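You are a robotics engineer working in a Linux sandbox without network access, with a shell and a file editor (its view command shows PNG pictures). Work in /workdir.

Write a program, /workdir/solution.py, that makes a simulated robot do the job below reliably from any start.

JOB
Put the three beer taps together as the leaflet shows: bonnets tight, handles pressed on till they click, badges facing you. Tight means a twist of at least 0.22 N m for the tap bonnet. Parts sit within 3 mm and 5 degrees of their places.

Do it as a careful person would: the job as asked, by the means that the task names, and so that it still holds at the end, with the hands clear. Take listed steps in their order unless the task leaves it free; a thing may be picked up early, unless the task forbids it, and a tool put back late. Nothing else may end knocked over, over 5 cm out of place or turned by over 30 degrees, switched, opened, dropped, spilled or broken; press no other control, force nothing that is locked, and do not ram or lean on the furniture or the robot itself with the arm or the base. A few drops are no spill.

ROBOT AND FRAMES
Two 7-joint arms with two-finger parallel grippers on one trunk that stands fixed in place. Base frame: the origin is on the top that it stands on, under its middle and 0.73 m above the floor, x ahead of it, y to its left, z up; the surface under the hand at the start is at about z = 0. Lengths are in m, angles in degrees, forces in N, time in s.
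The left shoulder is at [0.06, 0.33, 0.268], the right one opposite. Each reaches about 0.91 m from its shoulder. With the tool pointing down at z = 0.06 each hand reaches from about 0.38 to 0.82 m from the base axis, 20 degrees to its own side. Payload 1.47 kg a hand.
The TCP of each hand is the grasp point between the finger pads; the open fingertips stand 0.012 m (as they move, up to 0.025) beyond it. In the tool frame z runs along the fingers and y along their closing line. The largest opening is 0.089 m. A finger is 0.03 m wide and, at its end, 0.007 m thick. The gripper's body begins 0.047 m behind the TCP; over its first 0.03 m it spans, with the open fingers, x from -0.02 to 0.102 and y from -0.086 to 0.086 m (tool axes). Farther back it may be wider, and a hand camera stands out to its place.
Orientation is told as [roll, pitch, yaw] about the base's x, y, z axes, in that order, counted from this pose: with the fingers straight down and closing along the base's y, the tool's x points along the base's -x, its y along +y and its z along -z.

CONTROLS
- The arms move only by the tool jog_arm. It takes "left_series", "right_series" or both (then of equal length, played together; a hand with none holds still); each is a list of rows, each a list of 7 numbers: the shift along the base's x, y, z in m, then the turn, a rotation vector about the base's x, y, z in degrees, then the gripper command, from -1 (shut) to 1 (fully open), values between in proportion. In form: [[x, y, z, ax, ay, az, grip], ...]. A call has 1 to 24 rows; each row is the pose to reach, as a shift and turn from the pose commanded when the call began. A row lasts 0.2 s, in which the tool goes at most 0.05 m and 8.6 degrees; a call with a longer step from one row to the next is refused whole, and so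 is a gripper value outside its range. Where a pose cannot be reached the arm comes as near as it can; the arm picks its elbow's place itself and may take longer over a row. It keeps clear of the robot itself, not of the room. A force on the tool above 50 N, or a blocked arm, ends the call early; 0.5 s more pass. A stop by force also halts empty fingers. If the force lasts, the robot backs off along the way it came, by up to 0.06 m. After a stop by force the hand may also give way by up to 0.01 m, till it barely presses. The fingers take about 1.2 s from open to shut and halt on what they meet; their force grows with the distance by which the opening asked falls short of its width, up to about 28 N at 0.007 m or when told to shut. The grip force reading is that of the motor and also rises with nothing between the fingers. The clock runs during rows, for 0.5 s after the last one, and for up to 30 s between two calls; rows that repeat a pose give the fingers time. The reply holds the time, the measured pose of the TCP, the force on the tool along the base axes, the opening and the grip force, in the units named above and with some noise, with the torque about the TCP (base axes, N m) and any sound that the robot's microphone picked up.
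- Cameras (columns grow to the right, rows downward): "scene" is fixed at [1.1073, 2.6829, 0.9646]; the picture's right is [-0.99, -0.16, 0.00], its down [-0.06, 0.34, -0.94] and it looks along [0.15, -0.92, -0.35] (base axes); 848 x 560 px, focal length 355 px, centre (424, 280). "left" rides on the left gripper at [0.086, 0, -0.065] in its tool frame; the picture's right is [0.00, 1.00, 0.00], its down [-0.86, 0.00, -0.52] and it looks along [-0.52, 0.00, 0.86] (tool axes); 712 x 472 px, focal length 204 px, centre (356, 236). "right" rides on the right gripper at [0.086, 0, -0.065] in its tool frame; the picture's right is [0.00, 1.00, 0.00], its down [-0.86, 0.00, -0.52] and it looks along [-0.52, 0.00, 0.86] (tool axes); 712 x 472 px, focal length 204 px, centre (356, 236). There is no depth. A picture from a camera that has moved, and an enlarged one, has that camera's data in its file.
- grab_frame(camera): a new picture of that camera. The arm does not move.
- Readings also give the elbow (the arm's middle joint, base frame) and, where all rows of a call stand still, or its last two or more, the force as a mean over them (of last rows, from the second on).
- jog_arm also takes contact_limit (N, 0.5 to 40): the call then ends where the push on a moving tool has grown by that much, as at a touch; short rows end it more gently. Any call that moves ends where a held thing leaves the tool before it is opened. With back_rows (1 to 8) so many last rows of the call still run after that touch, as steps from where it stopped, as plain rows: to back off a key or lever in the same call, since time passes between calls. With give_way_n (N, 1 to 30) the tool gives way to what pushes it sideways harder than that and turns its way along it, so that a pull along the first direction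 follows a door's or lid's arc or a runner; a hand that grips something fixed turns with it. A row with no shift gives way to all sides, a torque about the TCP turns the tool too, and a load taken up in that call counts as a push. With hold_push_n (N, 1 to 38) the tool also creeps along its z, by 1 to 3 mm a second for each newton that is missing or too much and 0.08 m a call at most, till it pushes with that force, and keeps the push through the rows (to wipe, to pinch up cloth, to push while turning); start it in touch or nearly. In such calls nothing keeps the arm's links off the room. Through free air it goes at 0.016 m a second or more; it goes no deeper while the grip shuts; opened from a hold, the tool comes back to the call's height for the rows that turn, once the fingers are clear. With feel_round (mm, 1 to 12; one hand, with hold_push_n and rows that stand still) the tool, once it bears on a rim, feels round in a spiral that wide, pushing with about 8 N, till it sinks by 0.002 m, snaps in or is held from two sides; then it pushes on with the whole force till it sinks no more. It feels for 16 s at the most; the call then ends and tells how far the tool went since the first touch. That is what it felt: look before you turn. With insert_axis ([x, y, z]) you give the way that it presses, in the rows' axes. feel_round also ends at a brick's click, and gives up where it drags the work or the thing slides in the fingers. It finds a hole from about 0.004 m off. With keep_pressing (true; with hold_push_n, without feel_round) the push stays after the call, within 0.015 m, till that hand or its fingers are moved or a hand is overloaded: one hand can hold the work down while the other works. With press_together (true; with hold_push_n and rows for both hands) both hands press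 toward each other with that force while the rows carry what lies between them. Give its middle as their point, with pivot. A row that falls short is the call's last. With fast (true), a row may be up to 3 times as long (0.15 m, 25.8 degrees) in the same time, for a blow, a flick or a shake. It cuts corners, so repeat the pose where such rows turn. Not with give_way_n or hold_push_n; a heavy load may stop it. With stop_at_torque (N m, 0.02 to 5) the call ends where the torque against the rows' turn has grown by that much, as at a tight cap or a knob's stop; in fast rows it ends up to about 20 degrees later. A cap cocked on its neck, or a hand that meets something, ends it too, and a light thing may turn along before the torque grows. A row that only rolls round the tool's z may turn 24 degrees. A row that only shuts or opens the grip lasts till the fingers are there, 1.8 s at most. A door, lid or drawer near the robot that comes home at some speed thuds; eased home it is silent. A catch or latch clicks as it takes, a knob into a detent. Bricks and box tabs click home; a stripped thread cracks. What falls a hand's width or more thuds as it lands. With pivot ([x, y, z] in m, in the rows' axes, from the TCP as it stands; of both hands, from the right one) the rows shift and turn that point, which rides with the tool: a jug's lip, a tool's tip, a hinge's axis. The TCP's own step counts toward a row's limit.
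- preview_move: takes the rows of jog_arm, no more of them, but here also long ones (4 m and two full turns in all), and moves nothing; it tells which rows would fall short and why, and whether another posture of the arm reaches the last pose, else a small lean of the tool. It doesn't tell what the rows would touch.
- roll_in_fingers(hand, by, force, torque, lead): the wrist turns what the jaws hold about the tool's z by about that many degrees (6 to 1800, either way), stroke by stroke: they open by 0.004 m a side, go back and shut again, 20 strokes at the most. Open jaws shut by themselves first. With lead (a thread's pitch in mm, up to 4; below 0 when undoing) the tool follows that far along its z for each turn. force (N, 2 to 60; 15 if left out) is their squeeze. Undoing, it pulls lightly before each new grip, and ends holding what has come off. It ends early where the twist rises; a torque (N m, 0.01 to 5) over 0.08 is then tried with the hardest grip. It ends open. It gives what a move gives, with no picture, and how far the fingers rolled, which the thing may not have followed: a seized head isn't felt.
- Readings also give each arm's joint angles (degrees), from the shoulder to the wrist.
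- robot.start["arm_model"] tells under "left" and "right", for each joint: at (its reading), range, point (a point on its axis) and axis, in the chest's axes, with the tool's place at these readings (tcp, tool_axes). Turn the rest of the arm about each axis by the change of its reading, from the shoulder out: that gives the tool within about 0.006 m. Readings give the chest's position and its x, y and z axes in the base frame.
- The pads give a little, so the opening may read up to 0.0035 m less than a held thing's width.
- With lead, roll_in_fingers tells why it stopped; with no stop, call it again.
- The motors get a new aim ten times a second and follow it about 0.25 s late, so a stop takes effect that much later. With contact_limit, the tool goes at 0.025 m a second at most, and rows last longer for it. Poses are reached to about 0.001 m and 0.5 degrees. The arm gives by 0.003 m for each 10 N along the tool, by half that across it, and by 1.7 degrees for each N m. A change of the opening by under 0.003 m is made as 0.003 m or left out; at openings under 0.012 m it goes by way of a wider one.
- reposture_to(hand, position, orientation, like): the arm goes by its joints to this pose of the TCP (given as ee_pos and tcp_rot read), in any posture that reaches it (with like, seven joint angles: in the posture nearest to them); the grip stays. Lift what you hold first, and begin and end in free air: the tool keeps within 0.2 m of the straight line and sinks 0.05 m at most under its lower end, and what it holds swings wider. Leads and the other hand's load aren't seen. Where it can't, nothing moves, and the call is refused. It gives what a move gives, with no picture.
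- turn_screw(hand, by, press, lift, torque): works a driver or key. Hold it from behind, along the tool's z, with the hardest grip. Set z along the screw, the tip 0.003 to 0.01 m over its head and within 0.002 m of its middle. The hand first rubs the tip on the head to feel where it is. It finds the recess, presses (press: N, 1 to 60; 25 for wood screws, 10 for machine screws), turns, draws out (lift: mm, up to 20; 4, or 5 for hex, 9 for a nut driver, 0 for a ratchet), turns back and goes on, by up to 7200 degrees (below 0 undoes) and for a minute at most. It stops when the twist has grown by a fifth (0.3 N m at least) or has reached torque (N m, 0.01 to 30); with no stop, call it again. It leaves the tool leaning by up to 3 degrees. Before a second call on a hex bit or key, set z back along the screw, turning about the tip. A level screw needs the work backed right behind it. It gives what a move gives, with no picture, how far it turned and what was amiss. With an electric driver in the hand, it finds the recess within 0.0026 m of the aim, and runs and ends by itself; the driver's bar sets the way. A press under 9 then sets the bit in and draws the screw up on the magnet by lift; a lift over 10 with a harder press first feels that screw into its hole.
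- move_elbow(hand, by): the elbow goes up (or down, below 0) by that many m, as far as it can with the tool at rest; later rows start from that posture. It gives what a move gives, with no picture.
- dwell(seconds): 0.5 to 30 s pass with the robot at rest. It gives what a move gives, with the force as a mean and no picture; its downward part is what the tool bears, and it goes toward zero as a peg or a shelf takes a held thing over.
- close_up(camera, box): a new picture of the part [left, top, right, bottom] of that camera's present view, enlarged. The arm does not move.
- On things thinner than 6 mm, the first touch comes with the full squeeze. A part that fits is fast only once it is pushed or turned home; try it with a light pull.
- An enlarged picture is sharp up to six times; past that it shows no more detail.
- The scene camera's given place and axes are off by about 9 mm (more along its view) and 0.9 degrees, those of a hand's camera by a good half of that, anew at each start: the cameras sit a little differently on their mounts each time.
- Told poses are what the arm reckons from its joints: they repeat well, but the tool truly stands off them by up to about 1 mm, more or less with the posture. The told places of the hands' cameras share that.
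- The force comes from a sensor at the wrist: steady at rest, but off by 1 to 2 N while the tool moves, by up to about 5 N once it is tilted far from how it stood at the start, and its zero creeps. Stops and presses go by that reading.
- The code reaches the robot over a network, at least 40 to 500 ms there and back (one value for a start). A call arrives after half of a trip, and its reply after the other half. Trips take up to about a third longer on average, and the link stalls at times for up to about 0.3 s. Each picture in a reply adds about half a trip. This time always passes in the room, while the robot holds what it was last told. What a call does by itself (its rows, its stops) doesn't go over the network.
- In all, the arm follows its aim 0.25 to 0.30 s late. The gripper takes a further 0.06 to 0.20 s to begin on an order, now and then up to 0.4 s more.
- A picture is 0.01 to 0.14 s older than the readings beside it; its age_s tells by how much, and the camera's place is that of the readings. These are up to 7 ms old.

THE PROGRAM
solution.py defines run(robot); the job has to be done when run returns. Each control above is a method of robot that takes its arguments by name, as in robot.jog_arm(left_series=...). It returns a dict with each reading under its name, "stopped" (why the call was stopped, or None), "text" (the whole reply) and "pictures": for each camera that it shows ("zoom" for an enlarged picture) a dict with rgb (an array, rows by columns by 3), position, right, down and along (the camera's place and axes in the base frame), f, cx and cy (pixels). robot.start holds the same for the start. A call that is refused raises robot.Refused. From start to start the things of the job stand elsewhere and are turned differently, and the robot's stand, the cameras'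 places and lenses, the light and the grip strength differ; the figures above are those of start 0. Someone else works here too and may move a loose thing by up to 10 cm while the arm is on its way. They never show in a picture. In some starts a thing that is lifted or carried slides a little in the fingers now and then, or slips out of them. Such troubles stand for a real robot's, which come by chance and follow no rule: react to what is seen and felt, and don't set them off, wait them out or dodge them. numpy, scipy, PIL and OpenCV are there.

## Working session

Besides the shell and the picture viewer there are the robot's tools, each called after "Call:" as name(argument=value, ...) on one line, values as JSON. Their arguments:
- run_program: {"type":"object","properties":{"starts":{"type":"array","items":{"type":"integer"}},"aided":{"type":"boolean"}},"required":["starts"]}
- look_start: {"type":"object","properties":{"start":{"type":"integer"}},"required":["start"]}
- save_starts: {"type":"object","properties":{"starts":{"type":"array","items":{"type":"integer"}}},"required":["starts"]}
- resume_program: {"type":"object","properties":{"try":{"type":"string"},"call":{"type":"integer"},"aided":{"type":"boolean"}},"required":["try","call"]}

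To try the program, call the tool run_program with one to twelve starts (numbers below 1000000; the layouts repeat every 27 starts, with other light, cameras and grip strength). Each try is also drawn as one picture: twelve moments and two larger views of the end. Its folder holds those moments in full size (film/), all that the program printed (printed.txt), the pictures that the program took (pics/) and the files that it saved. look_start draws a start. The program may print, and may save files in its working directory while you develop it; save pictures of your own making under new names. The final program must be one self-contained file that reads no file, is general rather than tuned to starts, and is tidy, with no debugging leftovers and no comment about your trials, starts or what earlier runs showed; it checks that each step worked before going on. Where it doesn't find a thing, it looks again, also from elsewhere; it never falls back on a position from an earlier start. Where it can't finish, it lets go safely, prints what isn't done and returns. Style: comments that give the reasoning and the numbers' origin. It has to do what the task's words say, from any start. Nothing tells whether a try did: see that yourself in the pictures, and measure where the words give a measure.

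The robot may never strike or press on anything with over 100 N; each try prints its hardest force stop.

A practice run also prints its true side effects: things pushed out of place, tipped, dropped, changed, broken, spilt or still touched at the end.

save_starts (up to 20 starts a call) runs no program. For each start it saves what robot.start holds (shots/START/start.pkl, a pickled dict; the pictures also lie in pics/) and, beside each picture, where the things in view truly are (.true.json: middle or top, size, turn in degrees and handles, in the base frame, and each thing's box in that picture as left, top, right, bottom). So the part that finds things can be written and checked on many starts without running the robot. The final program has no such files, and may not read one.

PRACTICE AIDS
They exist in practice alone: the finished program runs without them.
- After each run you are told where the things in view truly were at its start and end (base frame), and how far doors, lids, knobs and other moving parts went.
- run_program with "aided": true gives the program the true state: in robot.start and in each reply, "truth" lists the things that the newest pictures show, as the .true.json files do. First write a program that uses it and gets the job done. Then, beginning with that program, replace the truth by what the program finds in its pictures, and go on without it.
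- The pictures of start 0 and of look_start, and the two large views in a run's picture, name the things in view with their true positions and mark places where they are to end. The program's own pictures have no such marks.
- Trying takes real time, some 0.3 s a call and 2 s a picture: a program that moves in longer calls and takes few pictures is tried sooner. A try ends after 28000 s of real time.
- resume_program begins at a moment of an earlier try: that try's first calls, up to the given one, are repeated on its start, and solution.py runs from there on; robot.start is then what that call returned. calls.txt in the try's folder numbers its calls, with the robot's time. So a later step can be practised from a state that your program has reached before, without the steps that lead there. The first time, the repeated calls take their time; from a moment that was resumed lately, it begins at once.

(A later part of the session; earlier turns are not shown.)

```bash
cd /workdir; F='^   (fallen|print|spot)|^tap|^mount|^twist|^     at|^last look'; grep -v -E "$F" runs/032_start39/printed.txt | cut -c1-200 | sed -n '1,140p'
```

```text
stock 18 [('pis', 285, 330, 8, 0), ('pis', 274, 384, 8, 0), ('pis', 263, 438, 8, 0), ('sea', 327, 451, 8, 0), ('sea', 337, 397, 8, 0), ('sea', 348, 343, 9, 0), ('bon', 410, 349, 9, 0), ('bon', 387, 46
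colours ('teal', 'orange', 'purple')
===== piston left 81.2
located piston None [263.61 438.52   8.78] moved [-0.28 -0.12  0.54] tilt 0 0.87
grip piston yaw -167 lean 0 0.0087 0.0087 24.5 [ 0.2  0.  -0.2] [-41.7, -35.2, 18.3, 174.6, 16.3, 40.4, -25.9]
held piston shift [ 0.36  0.41 -0.34] 0.83 0.0087
     truth-minus-belief [-0.47  0.51 -0.72] tilt 0
down piston depth 29.6 of 30.0 [-0.1  0.3  0.9]
seated at [0.61 0.72 0.36] [-1.7 -1.8  7.4] 0
check stem [0.1  0.68 0.1 ] tilt 0.0 0.84
===== piston middle 126.0
located piston None [284.98 330.69   8.52] moved [-0.03 -0.18 -0.47] tilt 0 0.84
grip piston yaw -195 lean 5 0.0087 0.0087 28.2 [0.  0.1 0.2] [-13.1, -32.2, 17.3, 171.8, 11.4, 44.7, -22.0]
held piston shift [0.2  0.44 0.39] 0.79 0.0087
     truth-minus-belief [-0.23  0.2  -1.42] tilt 0
down piston depth 5.0 of 30.0 [ 0.4 -0.2 -2.9]
seated at [0.67 0.3  0.26] [-2.1 -1.  12.1] 0
check stem [-0.11  0.61  0.27] tilt 0.0 0.84
===== piston right 181.0
located piston None [274.05 384.4    8.62] moved [-0.29 -0.55 -0.28] tilt 0 0.79
grip piston yaw -181 lean 5 0.0087 0.0087 27.8 [ 0.   0.1 -0.2] [-24.3, -32.9, 13.2, 172.5, 9.0, 45.1, -20.8]
held piston shift [0.61 0.58 0.38] 0.81 0.0087
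     truth-minus-belief [-0.    0.64 -0.88] tilt 0
down piston depth 3.4 of 30.0 [0.6 0.3 0.1]
seated at [ 0.68 -0.01  0.52] [-2.3 -2.8 21. ] 0
check stem [0.06 0.45 0.3 ] tilt 0.0 0.85
===== seal left 238.9
located seal None [326.74 450.66   8.13] moved [-0.54 -0.43 -0.74] tilt 0 1.00
grip seal yaw -171 lean 0 0.022 0.0213 16.4 [0.2 0.3 0.3] [-32.2, -8.4, 8.6, 164.9, 3.3, 23.4, -17.3]
held seal shift [-0.38  0.78  0.74] 0.98 0.022
     truth-minus-belief [1.1  0.15 0.32] tilt 0
down seal depth 5.6 of 47.1 [ 0.2 -0.2  0.3]
seated at [-0.02 -0.22 -4.08] [ 0.7 -0.1  9. ] 0
check seal [-1.9   2.25  1.65] tilt 0.0 0.25
check seal [-0.31  0.1   4.89] tilt 0.0 0.19
===== seal left 302.7
identify seal [258. 388.  14.] [276.36 385.67  13.27] tilt 33 head 27 support 0.34 colour 0.00 4
identify seal [268. 334.  14.] [282.64 330.48  10.42] tilt 96 head 91 support 0.35 colour 0.00 4
identify seal [250. 444.  14.] [262.81 438.36   8.53] tilt 12 head 96 support 0.37 colour 0.00 4
identify seal [322. 464.  14.] [304.92 479.44  28.53] tilt 62 head -78 support 0.30 colour 0.00 4
identify seal [136. 630.  14.] [127.47 641.84  27.54] tilt 67 head 1 support 0.51 colour 0.02 4
   ELBOW [-0.1309, 0.1831, 0.4431] [0.122, 0.5299, 0.1511] [-44.6, -62.3, -33.8, 169.5, -26.6, 69.6, -73.1]
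identify seal [134. 526.  14.] [128.13 545.2   29.91] tilt 88 head 165 support 0.51 colour 0.00 4
identify seal [166. 682.  14.] [147.35 681.8   19.52] tilt 34 head -179 support 0.50 colour 0.00 4
located seal None [348.36 343.01   8.71] moved [-0.18 -0.5  -0.39] tilt 0 1.00
grip seal yaw -192 lean 0 0.022 0.0213 16.0 [ 0.4  0.4 -0.1] [-18.4, -9.7, 17.8, 165.7, 6.9, 23.7, -19.4]
held seal shift [-1.47  0.95  1.33] 0.96 0.022
     truth-minus-belief [1.8  0.79 0.63] tilt 0
down seal depth 1.6 of 47.1 [-0.1  0.1 -0.1]
FELT [-0.79  1.21 -2.8 ] [ 2.2 -0.8  9.3] True
held seal shift [-0.27 -0.73 -1.19] 1.00 0.0217
     truth-minus-belief [1.09 0.21 0.65] tilt 4
down seal depth 2.2 of 47.1 [0.1 0.  0.1]
FELT [-2.93 -2.16 -6.74] [0.3 0.3 8.5] True
seated at [-2.33 -1.36  4.96] [-0.4 -0.1 20.9] 0
check seal [ 0.09 -0.67  9.48] tilt 0.0 0.70
pushed home [-0.16  0.45  7.89] [-3.8 -3.8 40.8] 0
===== seal left 645.7
check seal [-0.4  -1.17  8.82] tilt 0.0 0.67
pushed home [-0.76 -0.55  7.79] [-1.  -4.2 40.2] 0
===== seal left 672.2
check seal [-0.29 -1.    9.14] tilt 0.0 0.64
pushed home [0.64 0.25 7.79] [-0.9 -4.  40.8] 0
seal of the left tap: the arm was stopped: stopped in row 4 (left hand): the held thing left the tool; the commanded pose is now the measured one
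     truth red seal [0.26, 0.548, 0.12] tilt 2 yaw 108.0
     truth red seal [0.338, 0.397, 0.013] tilt 0 yaw 101.0
     truth red seal [0.26, 0.55, 0.111] tilt 2 yaw 112.0
===== seal left 703.5
check seal [-0.11 -0.66  9.29] tilt 0.0 0.72
===== seal middle 707.0
located seal None [337.96 397.1    9.26] moved [ 0.06 -0.13  0.34] tilt 0 1.00
grip seal yaw -181 lean 0 0.0217 0.0213 16.0 [ 0.4  0.2 -0.8] [-14.2, -9.9, 0.6, 166.2, 0.9, 23.7, -16.0]
held seal shift [-1.7   0.29  2.24] 1.00 0.0217
     truth-minus-belief [1.13 0.65 0.88] tilt 0
down seal depth 47.4 of 47.2 [0.  0.3 0. ]
seated at [-0.13  0.25 -1.84] [-3.3 -4.1  9.7] 0
check seal [1.1  0.07 0.43] tilt 0.0 0.78
===== seal right 750.5
identify seal [268. 334.  14.] [280.24 329.54   9.02] tilt 120 head -135 support 0.35 colour 0.00 4
identify seal [150. 830.  14.] [144.77 812.64  17.32] tilt 70 head 2 support 0.28 colour 0.00 4
identify seal [256. 394.  14.] [273.29 381.25  11.6 ] tilt 102 head -77 support 0.34 colour 0.00 4
identify seal [248. 442.  14.] [263.38 438.6    8.47] tilt 15 head 61 support 0.35 colour 0.00 4
identify seal [154. 876.  14.] [143.86 877.84  17.12] tilt 71 head 1 support 0.30 colour 0.00 4
stock 12 [('bon', 398, 409, 8, 0)]
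stock 12 [('col', 357, 929, 8, 0), ('col', 352, 874, 8, 0), ('col', 347, 819, 7, 0), ('han', 286, 880, 8, 0), ('han', 291, 935, 8, 0), ('han', 281, 825, 9, 0)]
stock 12 [('bad', 351, 725, 9, 0), ('bad', 402, 552, 8, 0), ('bad', 377, 638, 8, 0)]
stock 12 [('bon', 398, 409, 8, 0), ('bon', 410, 349, 9, 0)]
stock 12 [('col', 352, 874, 7, 0), ('col', 356, 929, 7, 0), ('col', 347, 819, 7, 0), ('han', 285, 880, 8, 0), ('han', 291, 935, 8, 0), ('han', 281, 825, 9, 0)]
stock 12 [('bad', 352, 722, 8, 0), ('bad', 402, 553, 9, 0), ('bad', 377, 639, 9, 0)]
===== bonnet middle 1031.9
located bonnet None [386.47 468.45   8.  ] moved [-0.53  0.01 -0.4 ] tilt 0 0.83
   flipped 0.33
grip bonnet yaw -172 lean 0 0.0359 0.035 28.4 [ 0.6  0.4 -0.4] [-41.0, 2.2, 17.7, 152.9, -1.7, 24.9, -13.7]
held bonnet shift [-0.41  0.59  0.43] 0.96 0.0359
down bonnet depth 48.0 of 55.5 [-0.1 -0.3  1.3]
seated at [-0.82 -0.92  6.62] [-1.7 -2.3  5.7] 0
check bonnet [-1.38 -0.83  0.19] tilt 0.0 0.73
===== collar middle 1201.0
located collar None [356.93 929.73   8.22] moved [ 0.07 -0.06  0.66] tilt 0 0.95
grip collar yaw -146 lean 0 0.0196 0.02 27.6 [ 0.7  0.4 -0.3] [-58.1, 52.7, -8.5, 70.7, 7.9, 57.1, -33.7]
held collar shift [-0.54  0.84  1.47] 0.96 0.0196
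     truth-minus-belief [1.62 1.28 0.95] tilt 0
down collar depth 34.8 of 34.2 [-0.1  0.8 -0.1]
seated at [-0.09  0.33 -1.1 ] [-1.3 -2.2  5.6] 0
check collar [ 0.74  0.53 -0.05] tilt 0.0 0.77
===== handle middle 1241.2
located handle orange [291.55 935.56   8.57] moved [ 0.26  0.03 -0.25] tilt 0 0.74
grip handle yaw -126 lean 0 0.0239 0.0244 27.9 [ 0.6  0.6 -0.7] [-63.0, 44.5, -8.6, 78.1, 7.0, 58.0, -18.8]
     truth-minus-belief [ 0.49  0.89 -0.48] tilt 0
down handle depth 19.5 of 21.3 [-0.4  0.3  1.4]
seated at [1.07 1.36 0.22] [ 0.1 -1.1 21.4] 1
check handle [ 0.73  0.56 -0.46] tilt 0.0 0.71
===== badge middle 1286.4
located badge orange [402.85 552.81   7.9 ] moved [-0.12 -0.24 -1.29] tilt 0 0.69
grip badge yaw -73 lean 0 0.008 0.008 28.1 [ 0.8  0.6 -0.2] [-33.7, 1.4, 0.8, 140.2, -0.1, 38.3, 74.1]
     truth-minus-belief [0.34 0.52 0.4 ] tilt 0
down badge depth 16.8 of 16.5 [0.  0.1 0. ]
seated at [ 0.55  0.32 -0.45] [-0.5 -1.2  5.7] 1
check badge [0.29 0.56 0.03] tilt 0.3 0.62
Not done: seal of the left tap, seal of the right tap, bonnet of the left tap, bonnet of the right tap, collar of the left tap, collar of the right tap, handle of the left tap, handle of the right tap
real time 1879
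                                                                                                                                                                                                        
```

View /workdir/runs/032_start39/film.png

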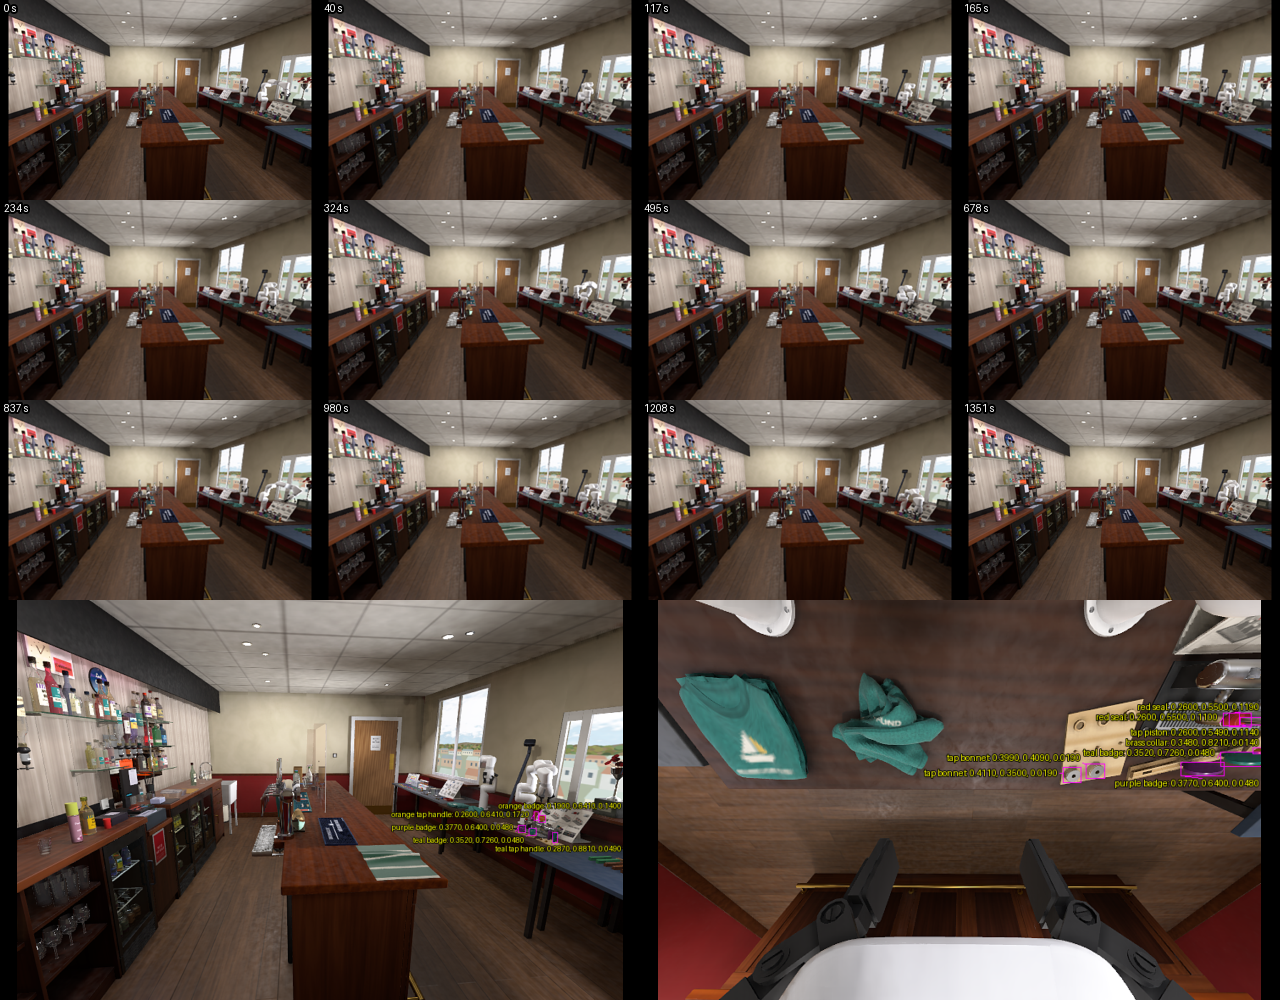

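```bash
cd /workdir; wc -l dev/src/*.py; cat /tmp/calls.py; ls runs | tail -15; cat /tmp/pe0.txt | tail -20
```

```text
    92 dev/src/0_head.py
   191 dev/src/1_shapes.py
   209 dev/src/2_vision.py
   343 dev/src/3_find.py
   304 dev/src/4_hand.py
   177 dev/src/5_space.py
   262 dev/src/6_plan.py
   690 dev/src/7_job.py
  2268 total
import pickle,sys,numpy as np
np.set_printoptions(precision=1,suppress=True,linewidth=200)
run=sys.argv[1]; a,b=map(int,sys.argv[2:4])
L=[e for e in pickle.load(open(f'/workdir/runs/{run}/log.pkl','rb')) if e[0]!='dev']
for i,(n,kw,r) in enumerate(L,1):
    if a<=i<=b:
        if 'left_ee_pos' in r: print(i,n,len(kw.get('left_series',[])),{k:v for k,v in kw.items() if 'series' not in k and k not in('position','orientation','like')},r['time'],np.array(r['left_ee_pos'])*1000,r['left_tcp_rot'],r['left_force'],r['left_width'],r['stopped'],[l for l in r['text'].split('\n') if 'heard' in l])
        else: print(i,n)
031_start61
031_start66
031_start71
032_start0
032_start11
032_start15
032_start28
032_start29
032_start31
032_start33
032_start35
032_start39
032_start41
032_start43
032_start7
4_5 bon (375,421,17) t90: [y-151 l15>15 r1 w34 -> 421,475] [y-113 l-45>35 r0 w34 -> 428,469] OK 8s
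4_9 han (313,673,22) t93: [y-193 l0>-4 r1 w23 -> 233,857] [y-122 l35>-55 r0 w17 -> 429,760] OK 15s
6_0 pis (211,469,8) t90: [y-251 l0>0 r1 w77 -> 414,446] [y-236 l35>-55 r0 w16 -> 417,426] OK 9s
6_2 sea (159,460,11) t89: STUCK 2s
7_0 pis (217,458,13) t90: [y-276 l-15>-15 r1 w9 -> 422,452] [y-117 l35>-55 r0 w9 -> 407,425] OK 7s
7_3 sea (269,458,5) t0: [y-88 l-25>-23 r0 w21 -> 419,445] OK 7s
7_6 col (450,893,10) t89: [y-176 l-25>-25 r1 w19 -> 415,794] [y-232 l10>-55 r0 w19 -> 426,780] OK 10s
7_8 han (354,812,11) t87: [y-152 l30>-55 r0 w17 -> 279,841] OK 4s
7_10 bad (243,1109,4) t87: [y-70 l-55>33 r0 w60 -> 245,938] OK 14s
12_1 pis (351,509,9) t89: [y-203 l15>15 r1 w16 -> 400,768] [y-174 l35>-55 r0 w16 -> 431,748] OK 11s
12_8 han (306,856,19) t87: [y-194 l40>-47 r0 w23 -> 217,843] OK 6s
12_10 bad (319,570,12) t102: [y-157 l0>-12 r1 w60 -> 194,951] [y-35 l-55>35 r0 w60 -> 217,855] OK 16s
17_1 pis (146,454,8) t90: STUCK 3s
17_5 bon (385,432,14) t164: [y-149 l40>-55 r1 w34 -> 432,454] [y-53 l30>-55 r0 w34 -> 416,487] OK 11s
17_7 col (321,791,6) t0: [y-199 l-5>-5 r0 w19 -> 355,722] OK 18s
17_9 han (306,770,16) t96: [y-26 l0>6 r1 w23 -> 384,866] [y-168 l-55>35 r0 w23 -> 430,858] OK 14s
17_11 bad (291,561,19) t89: [y-184 l30>28 r1 w60 -> 415,291] [y-82 l35>-55 r0 w60 -> 415,304] OK 9s
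19_3 sea (247,774,15) t33: STUCK 5s
19_7 col (333,767,10) t91: [y-101 l10>0 r1 w12 -> 415,808] [y-231 l10>-55 r0 w19 -> 424,796] OK 12s
19_10 bad (360,551,16) t70: [y-173 l15>-55 r0 w60 -> 399,822] OK 4s
```

```bash
cd /workdir; cat runs/032_start39/printed.txt | cut -c1-220 | head -200
```

```text
mount [0.25 5.46 0.02] [0.12 0.02 0.43]
mount [ 0.17  5.84 -0.9 ] [0.11 0.06 0.41]
tap [259.55 549.07 105.67] [189.59 549.48 116.49]
tap [259.73 639.16 105.75] [189.75 639.46 116.73]
tap [259.7  729.33 105.46] [189.42 729.41 116.41]
stock 18 [('pis', 285, 330, 8, 0), ('pis', 274, 384, 8, 0), ('pis', 263, 438, 8, 0), ('sea', 327, 451, 8, 0), ('sea', 337, 397, 8, 0), ('sea', 348, 343, 9, 0), ('bon', 410, 349, 9, 0), ('bon', 387, 468, 8, 0), ('bon', 39
colours ('teal', 'orange', 'purple')
===== piston left 81.2
located piston None [263.61 438.52   8.78] moved [-0.28 -0.12  0.54] tilt 0 0.87
last look piston [ 0.14 -0.16  0.  ] 0.90
grip piston yaw -167 lean 0 0.0087 0.0087 24.5 [ 0.2  0.  -0.2] [-41.7, -35.2, 18.3, 174.6, 16.3, 40.4, -25.9]
held piston shift [ 0.36  0.41 -0.34] 0.83 0.0087
     truth-minus-belief [-0.47  0.51 -0.72] tilt 0
down piston depth 29.6 of 30.0 [-0.1  0.3  0.9]
seated at [0.61 0.72 0.36] [-1.7 -1.8  7.4] 0
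check stem [0.1  0.68 0.1 ] tilt 0.0 0.84
===== piston middle 126.0
located piston None [284.98 330.69   8.52] moved [-0.03 -0.18 -0.47] tilt 0 0.84
last look piston [0.11 0.02 0.  ] 0.87
grip piston yaw -195 lean 5 0.0087 0.0087 28.2 [0.  0.1 0.2] [-13.1, -32.2, 17.3, 171.8, 11.4, 44.7, -22.0]
held piston shift [0.2  0.44 0.39] 0.79 0.0087
     truth-minus-belief [-0.23  0.2  -1.42] tilt 0
down piston depth 5.0 of 30.0 [ 0.4 -0.2 -2.9]
seated at [0.67 0.3  0.26] [-2.1 -1.  12.1] 0
check stem [-0.11  0.61  0.27] tilt 0.0 0.84
===== piston right 181.0
located piston None [274.05 384.4    8.62] moved [-0.29 -0.55 -0.28] tilt 0 0.79
last look piston [ 0.07 -0.12  0.  ] 0.93
grip piston yaw -181 lean 5 0.0087 0.0087 27.8 [ 0.   0.1 -0.2] [-24.3, -32.9, 13.2, 172.5, 9.0, 45.1, -20.8]
held piston shift [0.61 0.58 0.38] 0.81 0.0087
     truth-minus-belief [-0.    0.64 -0.88] tilt 0
down piston depth 3.4 of 30.0 [0.6 0.3 0.1]
seated at [ 0.68 -0.01  0.52] [-2.3 -2.8 21. ] 0
check stem [0.06 0.45 0.3 ] tilt 0.0 0.85
===== seal left 238.9
located seal None [326.74 450.66   8.13] moved [-0.54 -0.43 -0.74] tilt 0 1.00
last look seal [-0.24 -0.2   0.  ] 0.97
grip seal yaw -171 lean 0 0.022 0.0213 16.4 [0.2 0.3 0.3] [-32.2, -8.4, 8.6, 164.9, 3.3, 23.4, -17.3]
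held seal shift [-0.38  0.78  0.74] 0.98 0.022
     truth-minus-belief [1.1  0.15 0.32] tilt 0
down seal depth 5.6 of 47.1 [ 0.2 -0.2  0.3]
seated at [-0.02 -0.22 -4.08] [ 0.7 -0.1  9. ] 0
check seal [-1.9   2.25  1.65] tilt 0.0 0.25
check seal [-0.31  0.1   4.89] tilt 0.0 0.19
===== seal left 302.7
   spot [258. 388.  14.] 12.5
   fallen [('1.49', '0.33', 11, -48), ('1.42', '0.33', 98, -21), ('1.36', '0.32', 98, -15), ('1.34', '0.30', 99, 104)]
   fallen [('1.49', '0.34', 33, 27), ('1.49', '0.33', 11, -48), ('1.45', '0.32', 19, 40), ('1.44', '0.32', 15, -17)]
identify seal [258. 388.  14.] [276.36 385.67  13.27] tilt 33 head 27 support 0.34 colour 0.00 4
   spot [268. 334.  14.] 12.4
   fallen [('1.56', '0.35', 95, 90), ('1.55', '0.35', 95, 89), ('1.52', '0.34', 14, -94), ('1.52', '0.34', 95, 90)]
   fallen [('1.56', '0.35', 95, 90), ('1.55', '0.35', 95, 89), ('1.52', '0.34', 14, -94), ('1.52', '0.34', 95, 90)]
identify seal [268. 334.  14.] [282.64 330.48  10.42] tilt 96 head 91 support 0.35 colour 0.00 4
   spot [250. 444.  14.] 11.1
   fallen [('1.53', '0.34', 118, 146), ('1.42', '0.32', 9, 138), ('1.42', '0.33', 101, 144), ('1.39', '0.32', 92, -12)]
   fallen [('1.65', '0.37', 11, 96), ('1.63', '0.36', 12, 102), ('1.62', '0.36', 11, 99), ('1.57', '0.35', 14, 62)]
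identify seal [250. 444.  14.] [262.81 438.36   8.53] tilt 12 head 96 support 0.37 colour 0.00 4
   spot [322. 464.  14.] 7.3
   fallen [('0.77', '0.17', 100, 98), ('0.67', '0.15', 85, 70), ('0.66', '0.15', 75, 99), ('0.65', '0.15', 91, -87)]
   fallen [('1.29', '0.30', 61, -78), ('1.18', '0.27', 61, -77), ('1.12', '0.26', 69, -78), ('1.04', '0.24', 62, -78)]
identify seal [322. 464.  14.] [304.92 479.44  28.53] tilt 62 head -78 support 0.30 colour 0.00 4
   spot [136. 630.  14.] 4.4
   fallen [('2.19', '0.50', 88, 167), ('2.18', '0.51', 89, 13), ('2.18', '0.50', 88, -166), ('2.17', '0.49', 87, 167)]
   fallen [('2.22', '0.51', 67, 1), ('2.19', '0.50', 88, 167), ('2.18', '0.51', 89, 13), ('2.18', '0.50', 88, -166)]
identify seal [136. 630.  14.] [127.47 641.84  27.54] tilt 67 head 1 support 0.51 colour 0.02 4
   spot [134. 526.  14.] 4.3
   ELBOW [-0.1309, 0.1831, 0.4431] [0.122, 0.5299, 0.1511] [-44.6, -62.3, -33.8, 169.5, -26.6, 69.6, -73.1]
   fallen [('2.24', '0.51', 87, 164), ('1.65', '0.37', 90, -165), ('1.45', '0.34', 103, 1), ('1.30', '0.29', 86, -163)]
   fallen [('2.24', '0.51', 87, 164), ('1.99', '0.47', 66, -171), ('1.72', '0.40', 70, -176), ('1.65', '0.37', 90, -165)]
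identify seal [134. 526.  14.] [128.13 545.2   29.91] tilt 88 head 165 support 0.51 colour 0.00 4
   spot [166. 682.  14.] 3.8
   fallen [('1.30', '0.30', 103, 179), ('1.19', '0.27', 95, 179), ('1.18', '0.27', 79, -157), ('1.15', '0.26', 89, -140)]
   fallen [('2.20', '0.50', 34, -179), ('1.57', '0.35', 37, -177), ('1.45', '0.32', 38, -176), ('1.35', '0.30', 40, 179)]
identify seal [166. 682.  14.] [147.35 681.8   19.52] tilt 34 head -179 support 0.50 colour 0.00 4
located seal None [348.36 343.01   8.71] moved [-0.18 -0.5  -0.39] tilt 0 1.00
last look seal [ 0.2  -0.04  0.  ] 1.00
grip seal yaw -192 lean 0 0.022 0.0213 16.0 [ 0.4  0.4 -0.1] [-18.4, -9.7, 17.8, 165.7, 6.9, 23.7, -19.4]
held seal shift [-1.47  0.95  1.33] 0.96 0.022
     truth-minus-belief [1.8  0.79 0.63] tilt 0
down seal depth 1.6 of 47.1 [-0.1  0.1 -0.1]
FELT [-0.79  1.21 -2.8 ] [ 2.2 -0.8  9.3] True
held seal shift [-0.27 -0.73 -1.19] 1.00 0.0217
     truth-minus-belief [1.09 0.21 0.65] tilt 4
down seal depth 2.2 of 47.1 [0.1 0.  0.1]
FELT [-2.93 -2.16 -6.74] [0.3 0.3 8.5] True
seated at [-2.33 -1.36  4.96] [-0.4 -0.1 20.9] 0
check seal [ 0.09 -0.67  9.48] tilt 0.0 0.70
pushed home [-0.16  0.45  7.89] [-3.8 -3.8 40.8] 0
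===== seal left 645.7
check seal [-0.4  -1.17  8.82] tilt 0.0 0.67
pushed home [-0.76 -0.55  7.79] [-1.  -4.2 40.2] 0
===== seal left 672.2
check seal [-0.29 -1.    9.14] tilt 0.0 0.64
pushed home [0.64 0.25 7.79] [-0.9 -4.  40.8] 0
seal of the left tap: the arm was stopped: stopped in row 4 (left hand): the held thing left the tool; the commanded pose is now the measured one
     at [253.8 545.1 162.9] 0.0131 call 450
     truth red seal [0.26, 0.548, 0.12] tilt 2 yaw 108.0
     truth red seal [0.338, 0.397, 0.013] tilt 0 yaw 101.0
     truth red seal [0.26, 0.55, 0.111] tilt 2 yaw 112.0
===== seal left 703.5
check seal [-0.11 -0.66  9.29] tilt 0.0 0.72
===== seal middle 707.0
located seal None [337.96 397.1    9.26] moved [ 0.06 -0.13  0.34] tilt 0 1.00
last look seal [ 0.04 -0.06  0.  ] 0.99
grip seal yaw -181 lean 0 0.0217 0.0213 16.0 [ 0.4  0.2 -0.8] [-14.2, -9.9, 0.6, 166.2, 0.9, 23.7, -16.0]
held seal shift [-1.7   0.29  2.24] 1.00 0.0217
     truth-minus-belief [1.13 0.65 0.88] tilt 0
down seal depth 47.4 of 47.2 [0.  0.3 0. ]
seated at [-0.13  0.25 -1.84] [-3.3 -4.1  9.7] 0
check seal [1.1  0.07 0.43] tilt 0.0 0.78
===== seal right 750.5
   spot [268. 334.  14.] 14.1
   fallen [('1.58', '0.35', 120, -135), ('1.54', '0.35', 96, 87), ('1.52', '0.34', 12, -175), ('1.51', '0.34', 12, -96)]
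   fallen [('1.58', '0.35', 120, -135), ('1.54', '0.35', 96, 87), ('1.52', '0.34', 12, -175), ('1.51', '0.34', 12, -96)]
identify seal [268. 334.  14.] [280.24 329.54   9.02] tilt 120 head -135 support 0.35 colour 0.00 4
   spot [ 60. 626.  14.] 13.7
   spot [150. 830.  14.] 12.0
   fallen [('0.88', '0.20', 72, 1), ('0.81', '0.18', 81, -4), ('0.75', '0.17', 87, 172), ('0.73', '0.16', 85, 174)]
   fallen [('1.21', '0.28', 70, 2), ('1.00', '0.23', 69, 1), ('0.90', '0.21', 69, 2), ('0.90', '0.21', 69, 1)]
identify seal [150. 830.  14.] [144.77 812.64  17.32] tilt 70 head 2 support 0.28 colour 0.00 4
   spot [256. 394.  14.] 11.4
   fallen [('1.48', '0.34', 101, -76), ('1.34', '0.30', 11, 97), ('1.31', '0.30', 83, -64), ('1.29', '0.29', 84, -64)]
   fallen [('1.48', '0.34', 101, -76), ('1.47', '0.33', 16, -1), ('1.45', '0.32', 16, 27), ('1.44', '0.32', 18, -18)]
identify seal [256. 394.  14.] [273.29 381.25  11.6 ] tilt 102 head -77 support 0.34 colour 0.00 4
   spot [248. 442.  14.] 11.2
   fallen [('1.54', '0.34', 15, 74), ('1.38', '0.31', 101, -46), ('1.37', '0.31', 105, -84), ('1.36', '0.30', 14, 43)]
   fallen [('1.58', '0.35', 15, 61), ('1.55', '0.35', 15, 61), ('1.54', '0.34', 15, 74), ('1.53', '0.34', 15, 61)]
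identify seal [248. 442.  14.] [263.38 438.6    8.47] tilt 15 head 61 support 0.35 colour 0.00 4
   spot [ 70. 818.  14.] 10.7
   spot [154. 876.  14.] 10.3
   fallen [('1.30', '0.30', 71, 1), ('1.29', '0.30', 83, 80), ('1.25', '0.28', 96, -100), ('1.24', '0.29', 83, 80)]
   fallen [('1.30', '0.30', 71, 1), ('1.29', '0.30', 83, 80), ('1.25', '0.28', 96, -100), ('1.24', '0.29', 83, 80)]
identify seal [154. 876.  14.] [143.86 877.84  17.12] tilt 71 head 1 support 0.30 colour 0.00 4
stock 12 [('bon', 398, 409, 8, 0)]
stock 12 [('col', 357, 929, 8, 0), ('col', 352, 874, 8, 0), ('col', 347, 819, 7, 0), ('han', 286, 880, 8, 0), ('han', 291, 935, 8, 0), ('han', 281, 825, 9, 0)]
stock 12 [('bad', 351, 725, 9, 0), ('bad', 402, 552, 8, 0), ('bad', 377, 638, 8, 0)]
stock 12 [('bon', 398, 409, 8, 0), ('bon', 410, 349, 9, 0)]
stock 12 [('col', 352, 874, 7, 0), ('col', 356, 929, 7, 0), ('col', 347, 819, 7, 0), ('han', 285, 880, 8, 0), ('han', 291, 935, 8, 0), ('han', 281, 825, 9, 0)]
stock 12 [('bad', 352, 722, 8, 0), ('bad', 402, 553, 9, 0), ('bad', 377, 639, 9, 0)]
===== bonnet middle 1031.9
located bonnet None [386.47 468.45   8.  ] moved [-0.53  0.01 -0.4 ] tilt 0 0.83
   flipped 0.33
last look bonnet [ 0.17 -0.18  0.  ] 0.89
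grip bonnet yaw -172 lean 0 0.0359 0.035 28.4 [ 0.6  0.4 -0.4] [-41.0, 2.2, 17.7, 152.9, -1.7, 24.9, -13.7]
held bonnet shift [-0.41  0.59  0.43] 0.96 0.0359
down bonnet depth 48.0 of 55.5 [-0.1 -0.3  1.3]
seated at [-0.82 -0.92  6.62] [-1.7 -2.3  5.7] 0
twist 0.43 1084.0361831437497 6.0
check bonnet [-1.38 -0.83  0.19] tilt 0.0 0.73
===== collar middle 1201.0
located collar None [356.93 929.73   8.22] moved [ 0.07 -0.06  0.66] tilt 0 0.95
last look collar [ 0.2 -0.2  0. ] 0.98
grip collar yaw -146 lean 0 0.0196 0.02 27.6 [ 0.7  0.4 -0.3] [-58.1, 52.7, -8.5, 70.7, 7.9, 57.1, -33.7]
held collar shift [-0.54  0.84  1.47] 0.96 0.0196
     truth-minus-belief [1.62 1.28 0.95] tilt 0
down collar depth 34.8 of 34.2 [-0.1  0.8 -0.1]
seated at [-0.09  0.33 -1.1 ] [-1.3 -2.2  5.6] 0
check collar [ 0.74  0.53 -0.05] tilt 0.0 0.77
===== handle middle 1241.2
located handle orange [291.55 935.56   8.57] moved [ 0.26  0.03 -0.25] tilt 0 0.74
last look handle [-0.18 -0.04  0.  ] 0.88
grip handle yaw -126 lean 0 0.0239 0.0244 27.9 [ 0.6  0.6 -0.7] [-63.0, 44.5, -8.6, 78.1, 7.0, 58.0, -18.8]
     truth-minus-belief [ 0.49  0.89 -0.48] tilt 0
down handle depth 19.5 of 21.3 [-0.4  0.3  1.4]
seated at [1.07 1.36 0.22] [ 0.1 -1.1 21.4] 1
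check handle [ 0.73  0.56 -0.46] tilt 0.0 0.71
===== badge middle 1286.4
located badge orange [402.85 552.81   7.9 ] moved [-0.12 -0.24 -1.29] tilt 0 0.69
   print 60 52.5
last look badge [ 0.01 -0.27  0.  ] 0.65
grip badge yaw -73 lean 0 0.008 0.008 28.1 [ 0.8  0.6 -0.2] [-33.7, 1.4, 0.8, 140.2, -0.1, 38.3, 74.1]
     truth-minus-belief [0.34 0.52 0.4 ] tilt 0
down badge depth 16.8 of 16.5 [0.  0.1 0. ]
seated at [ 0.55  0.32 -0.45] [-0.5 -1.2  5.7] 1
check badge [0.29 0.56 0.03] tilt 0.3 0.62
   print 60 60.0
Not done: seal of the left tap, seal of the right tap, bonnet of the left tap, bonnet of the right tap, collar of the left tap, collar of the right tap, handle of the left tap, handle of the right tap, badge of the left 
real time 1879
                                                                                                                                                                                                                            
```

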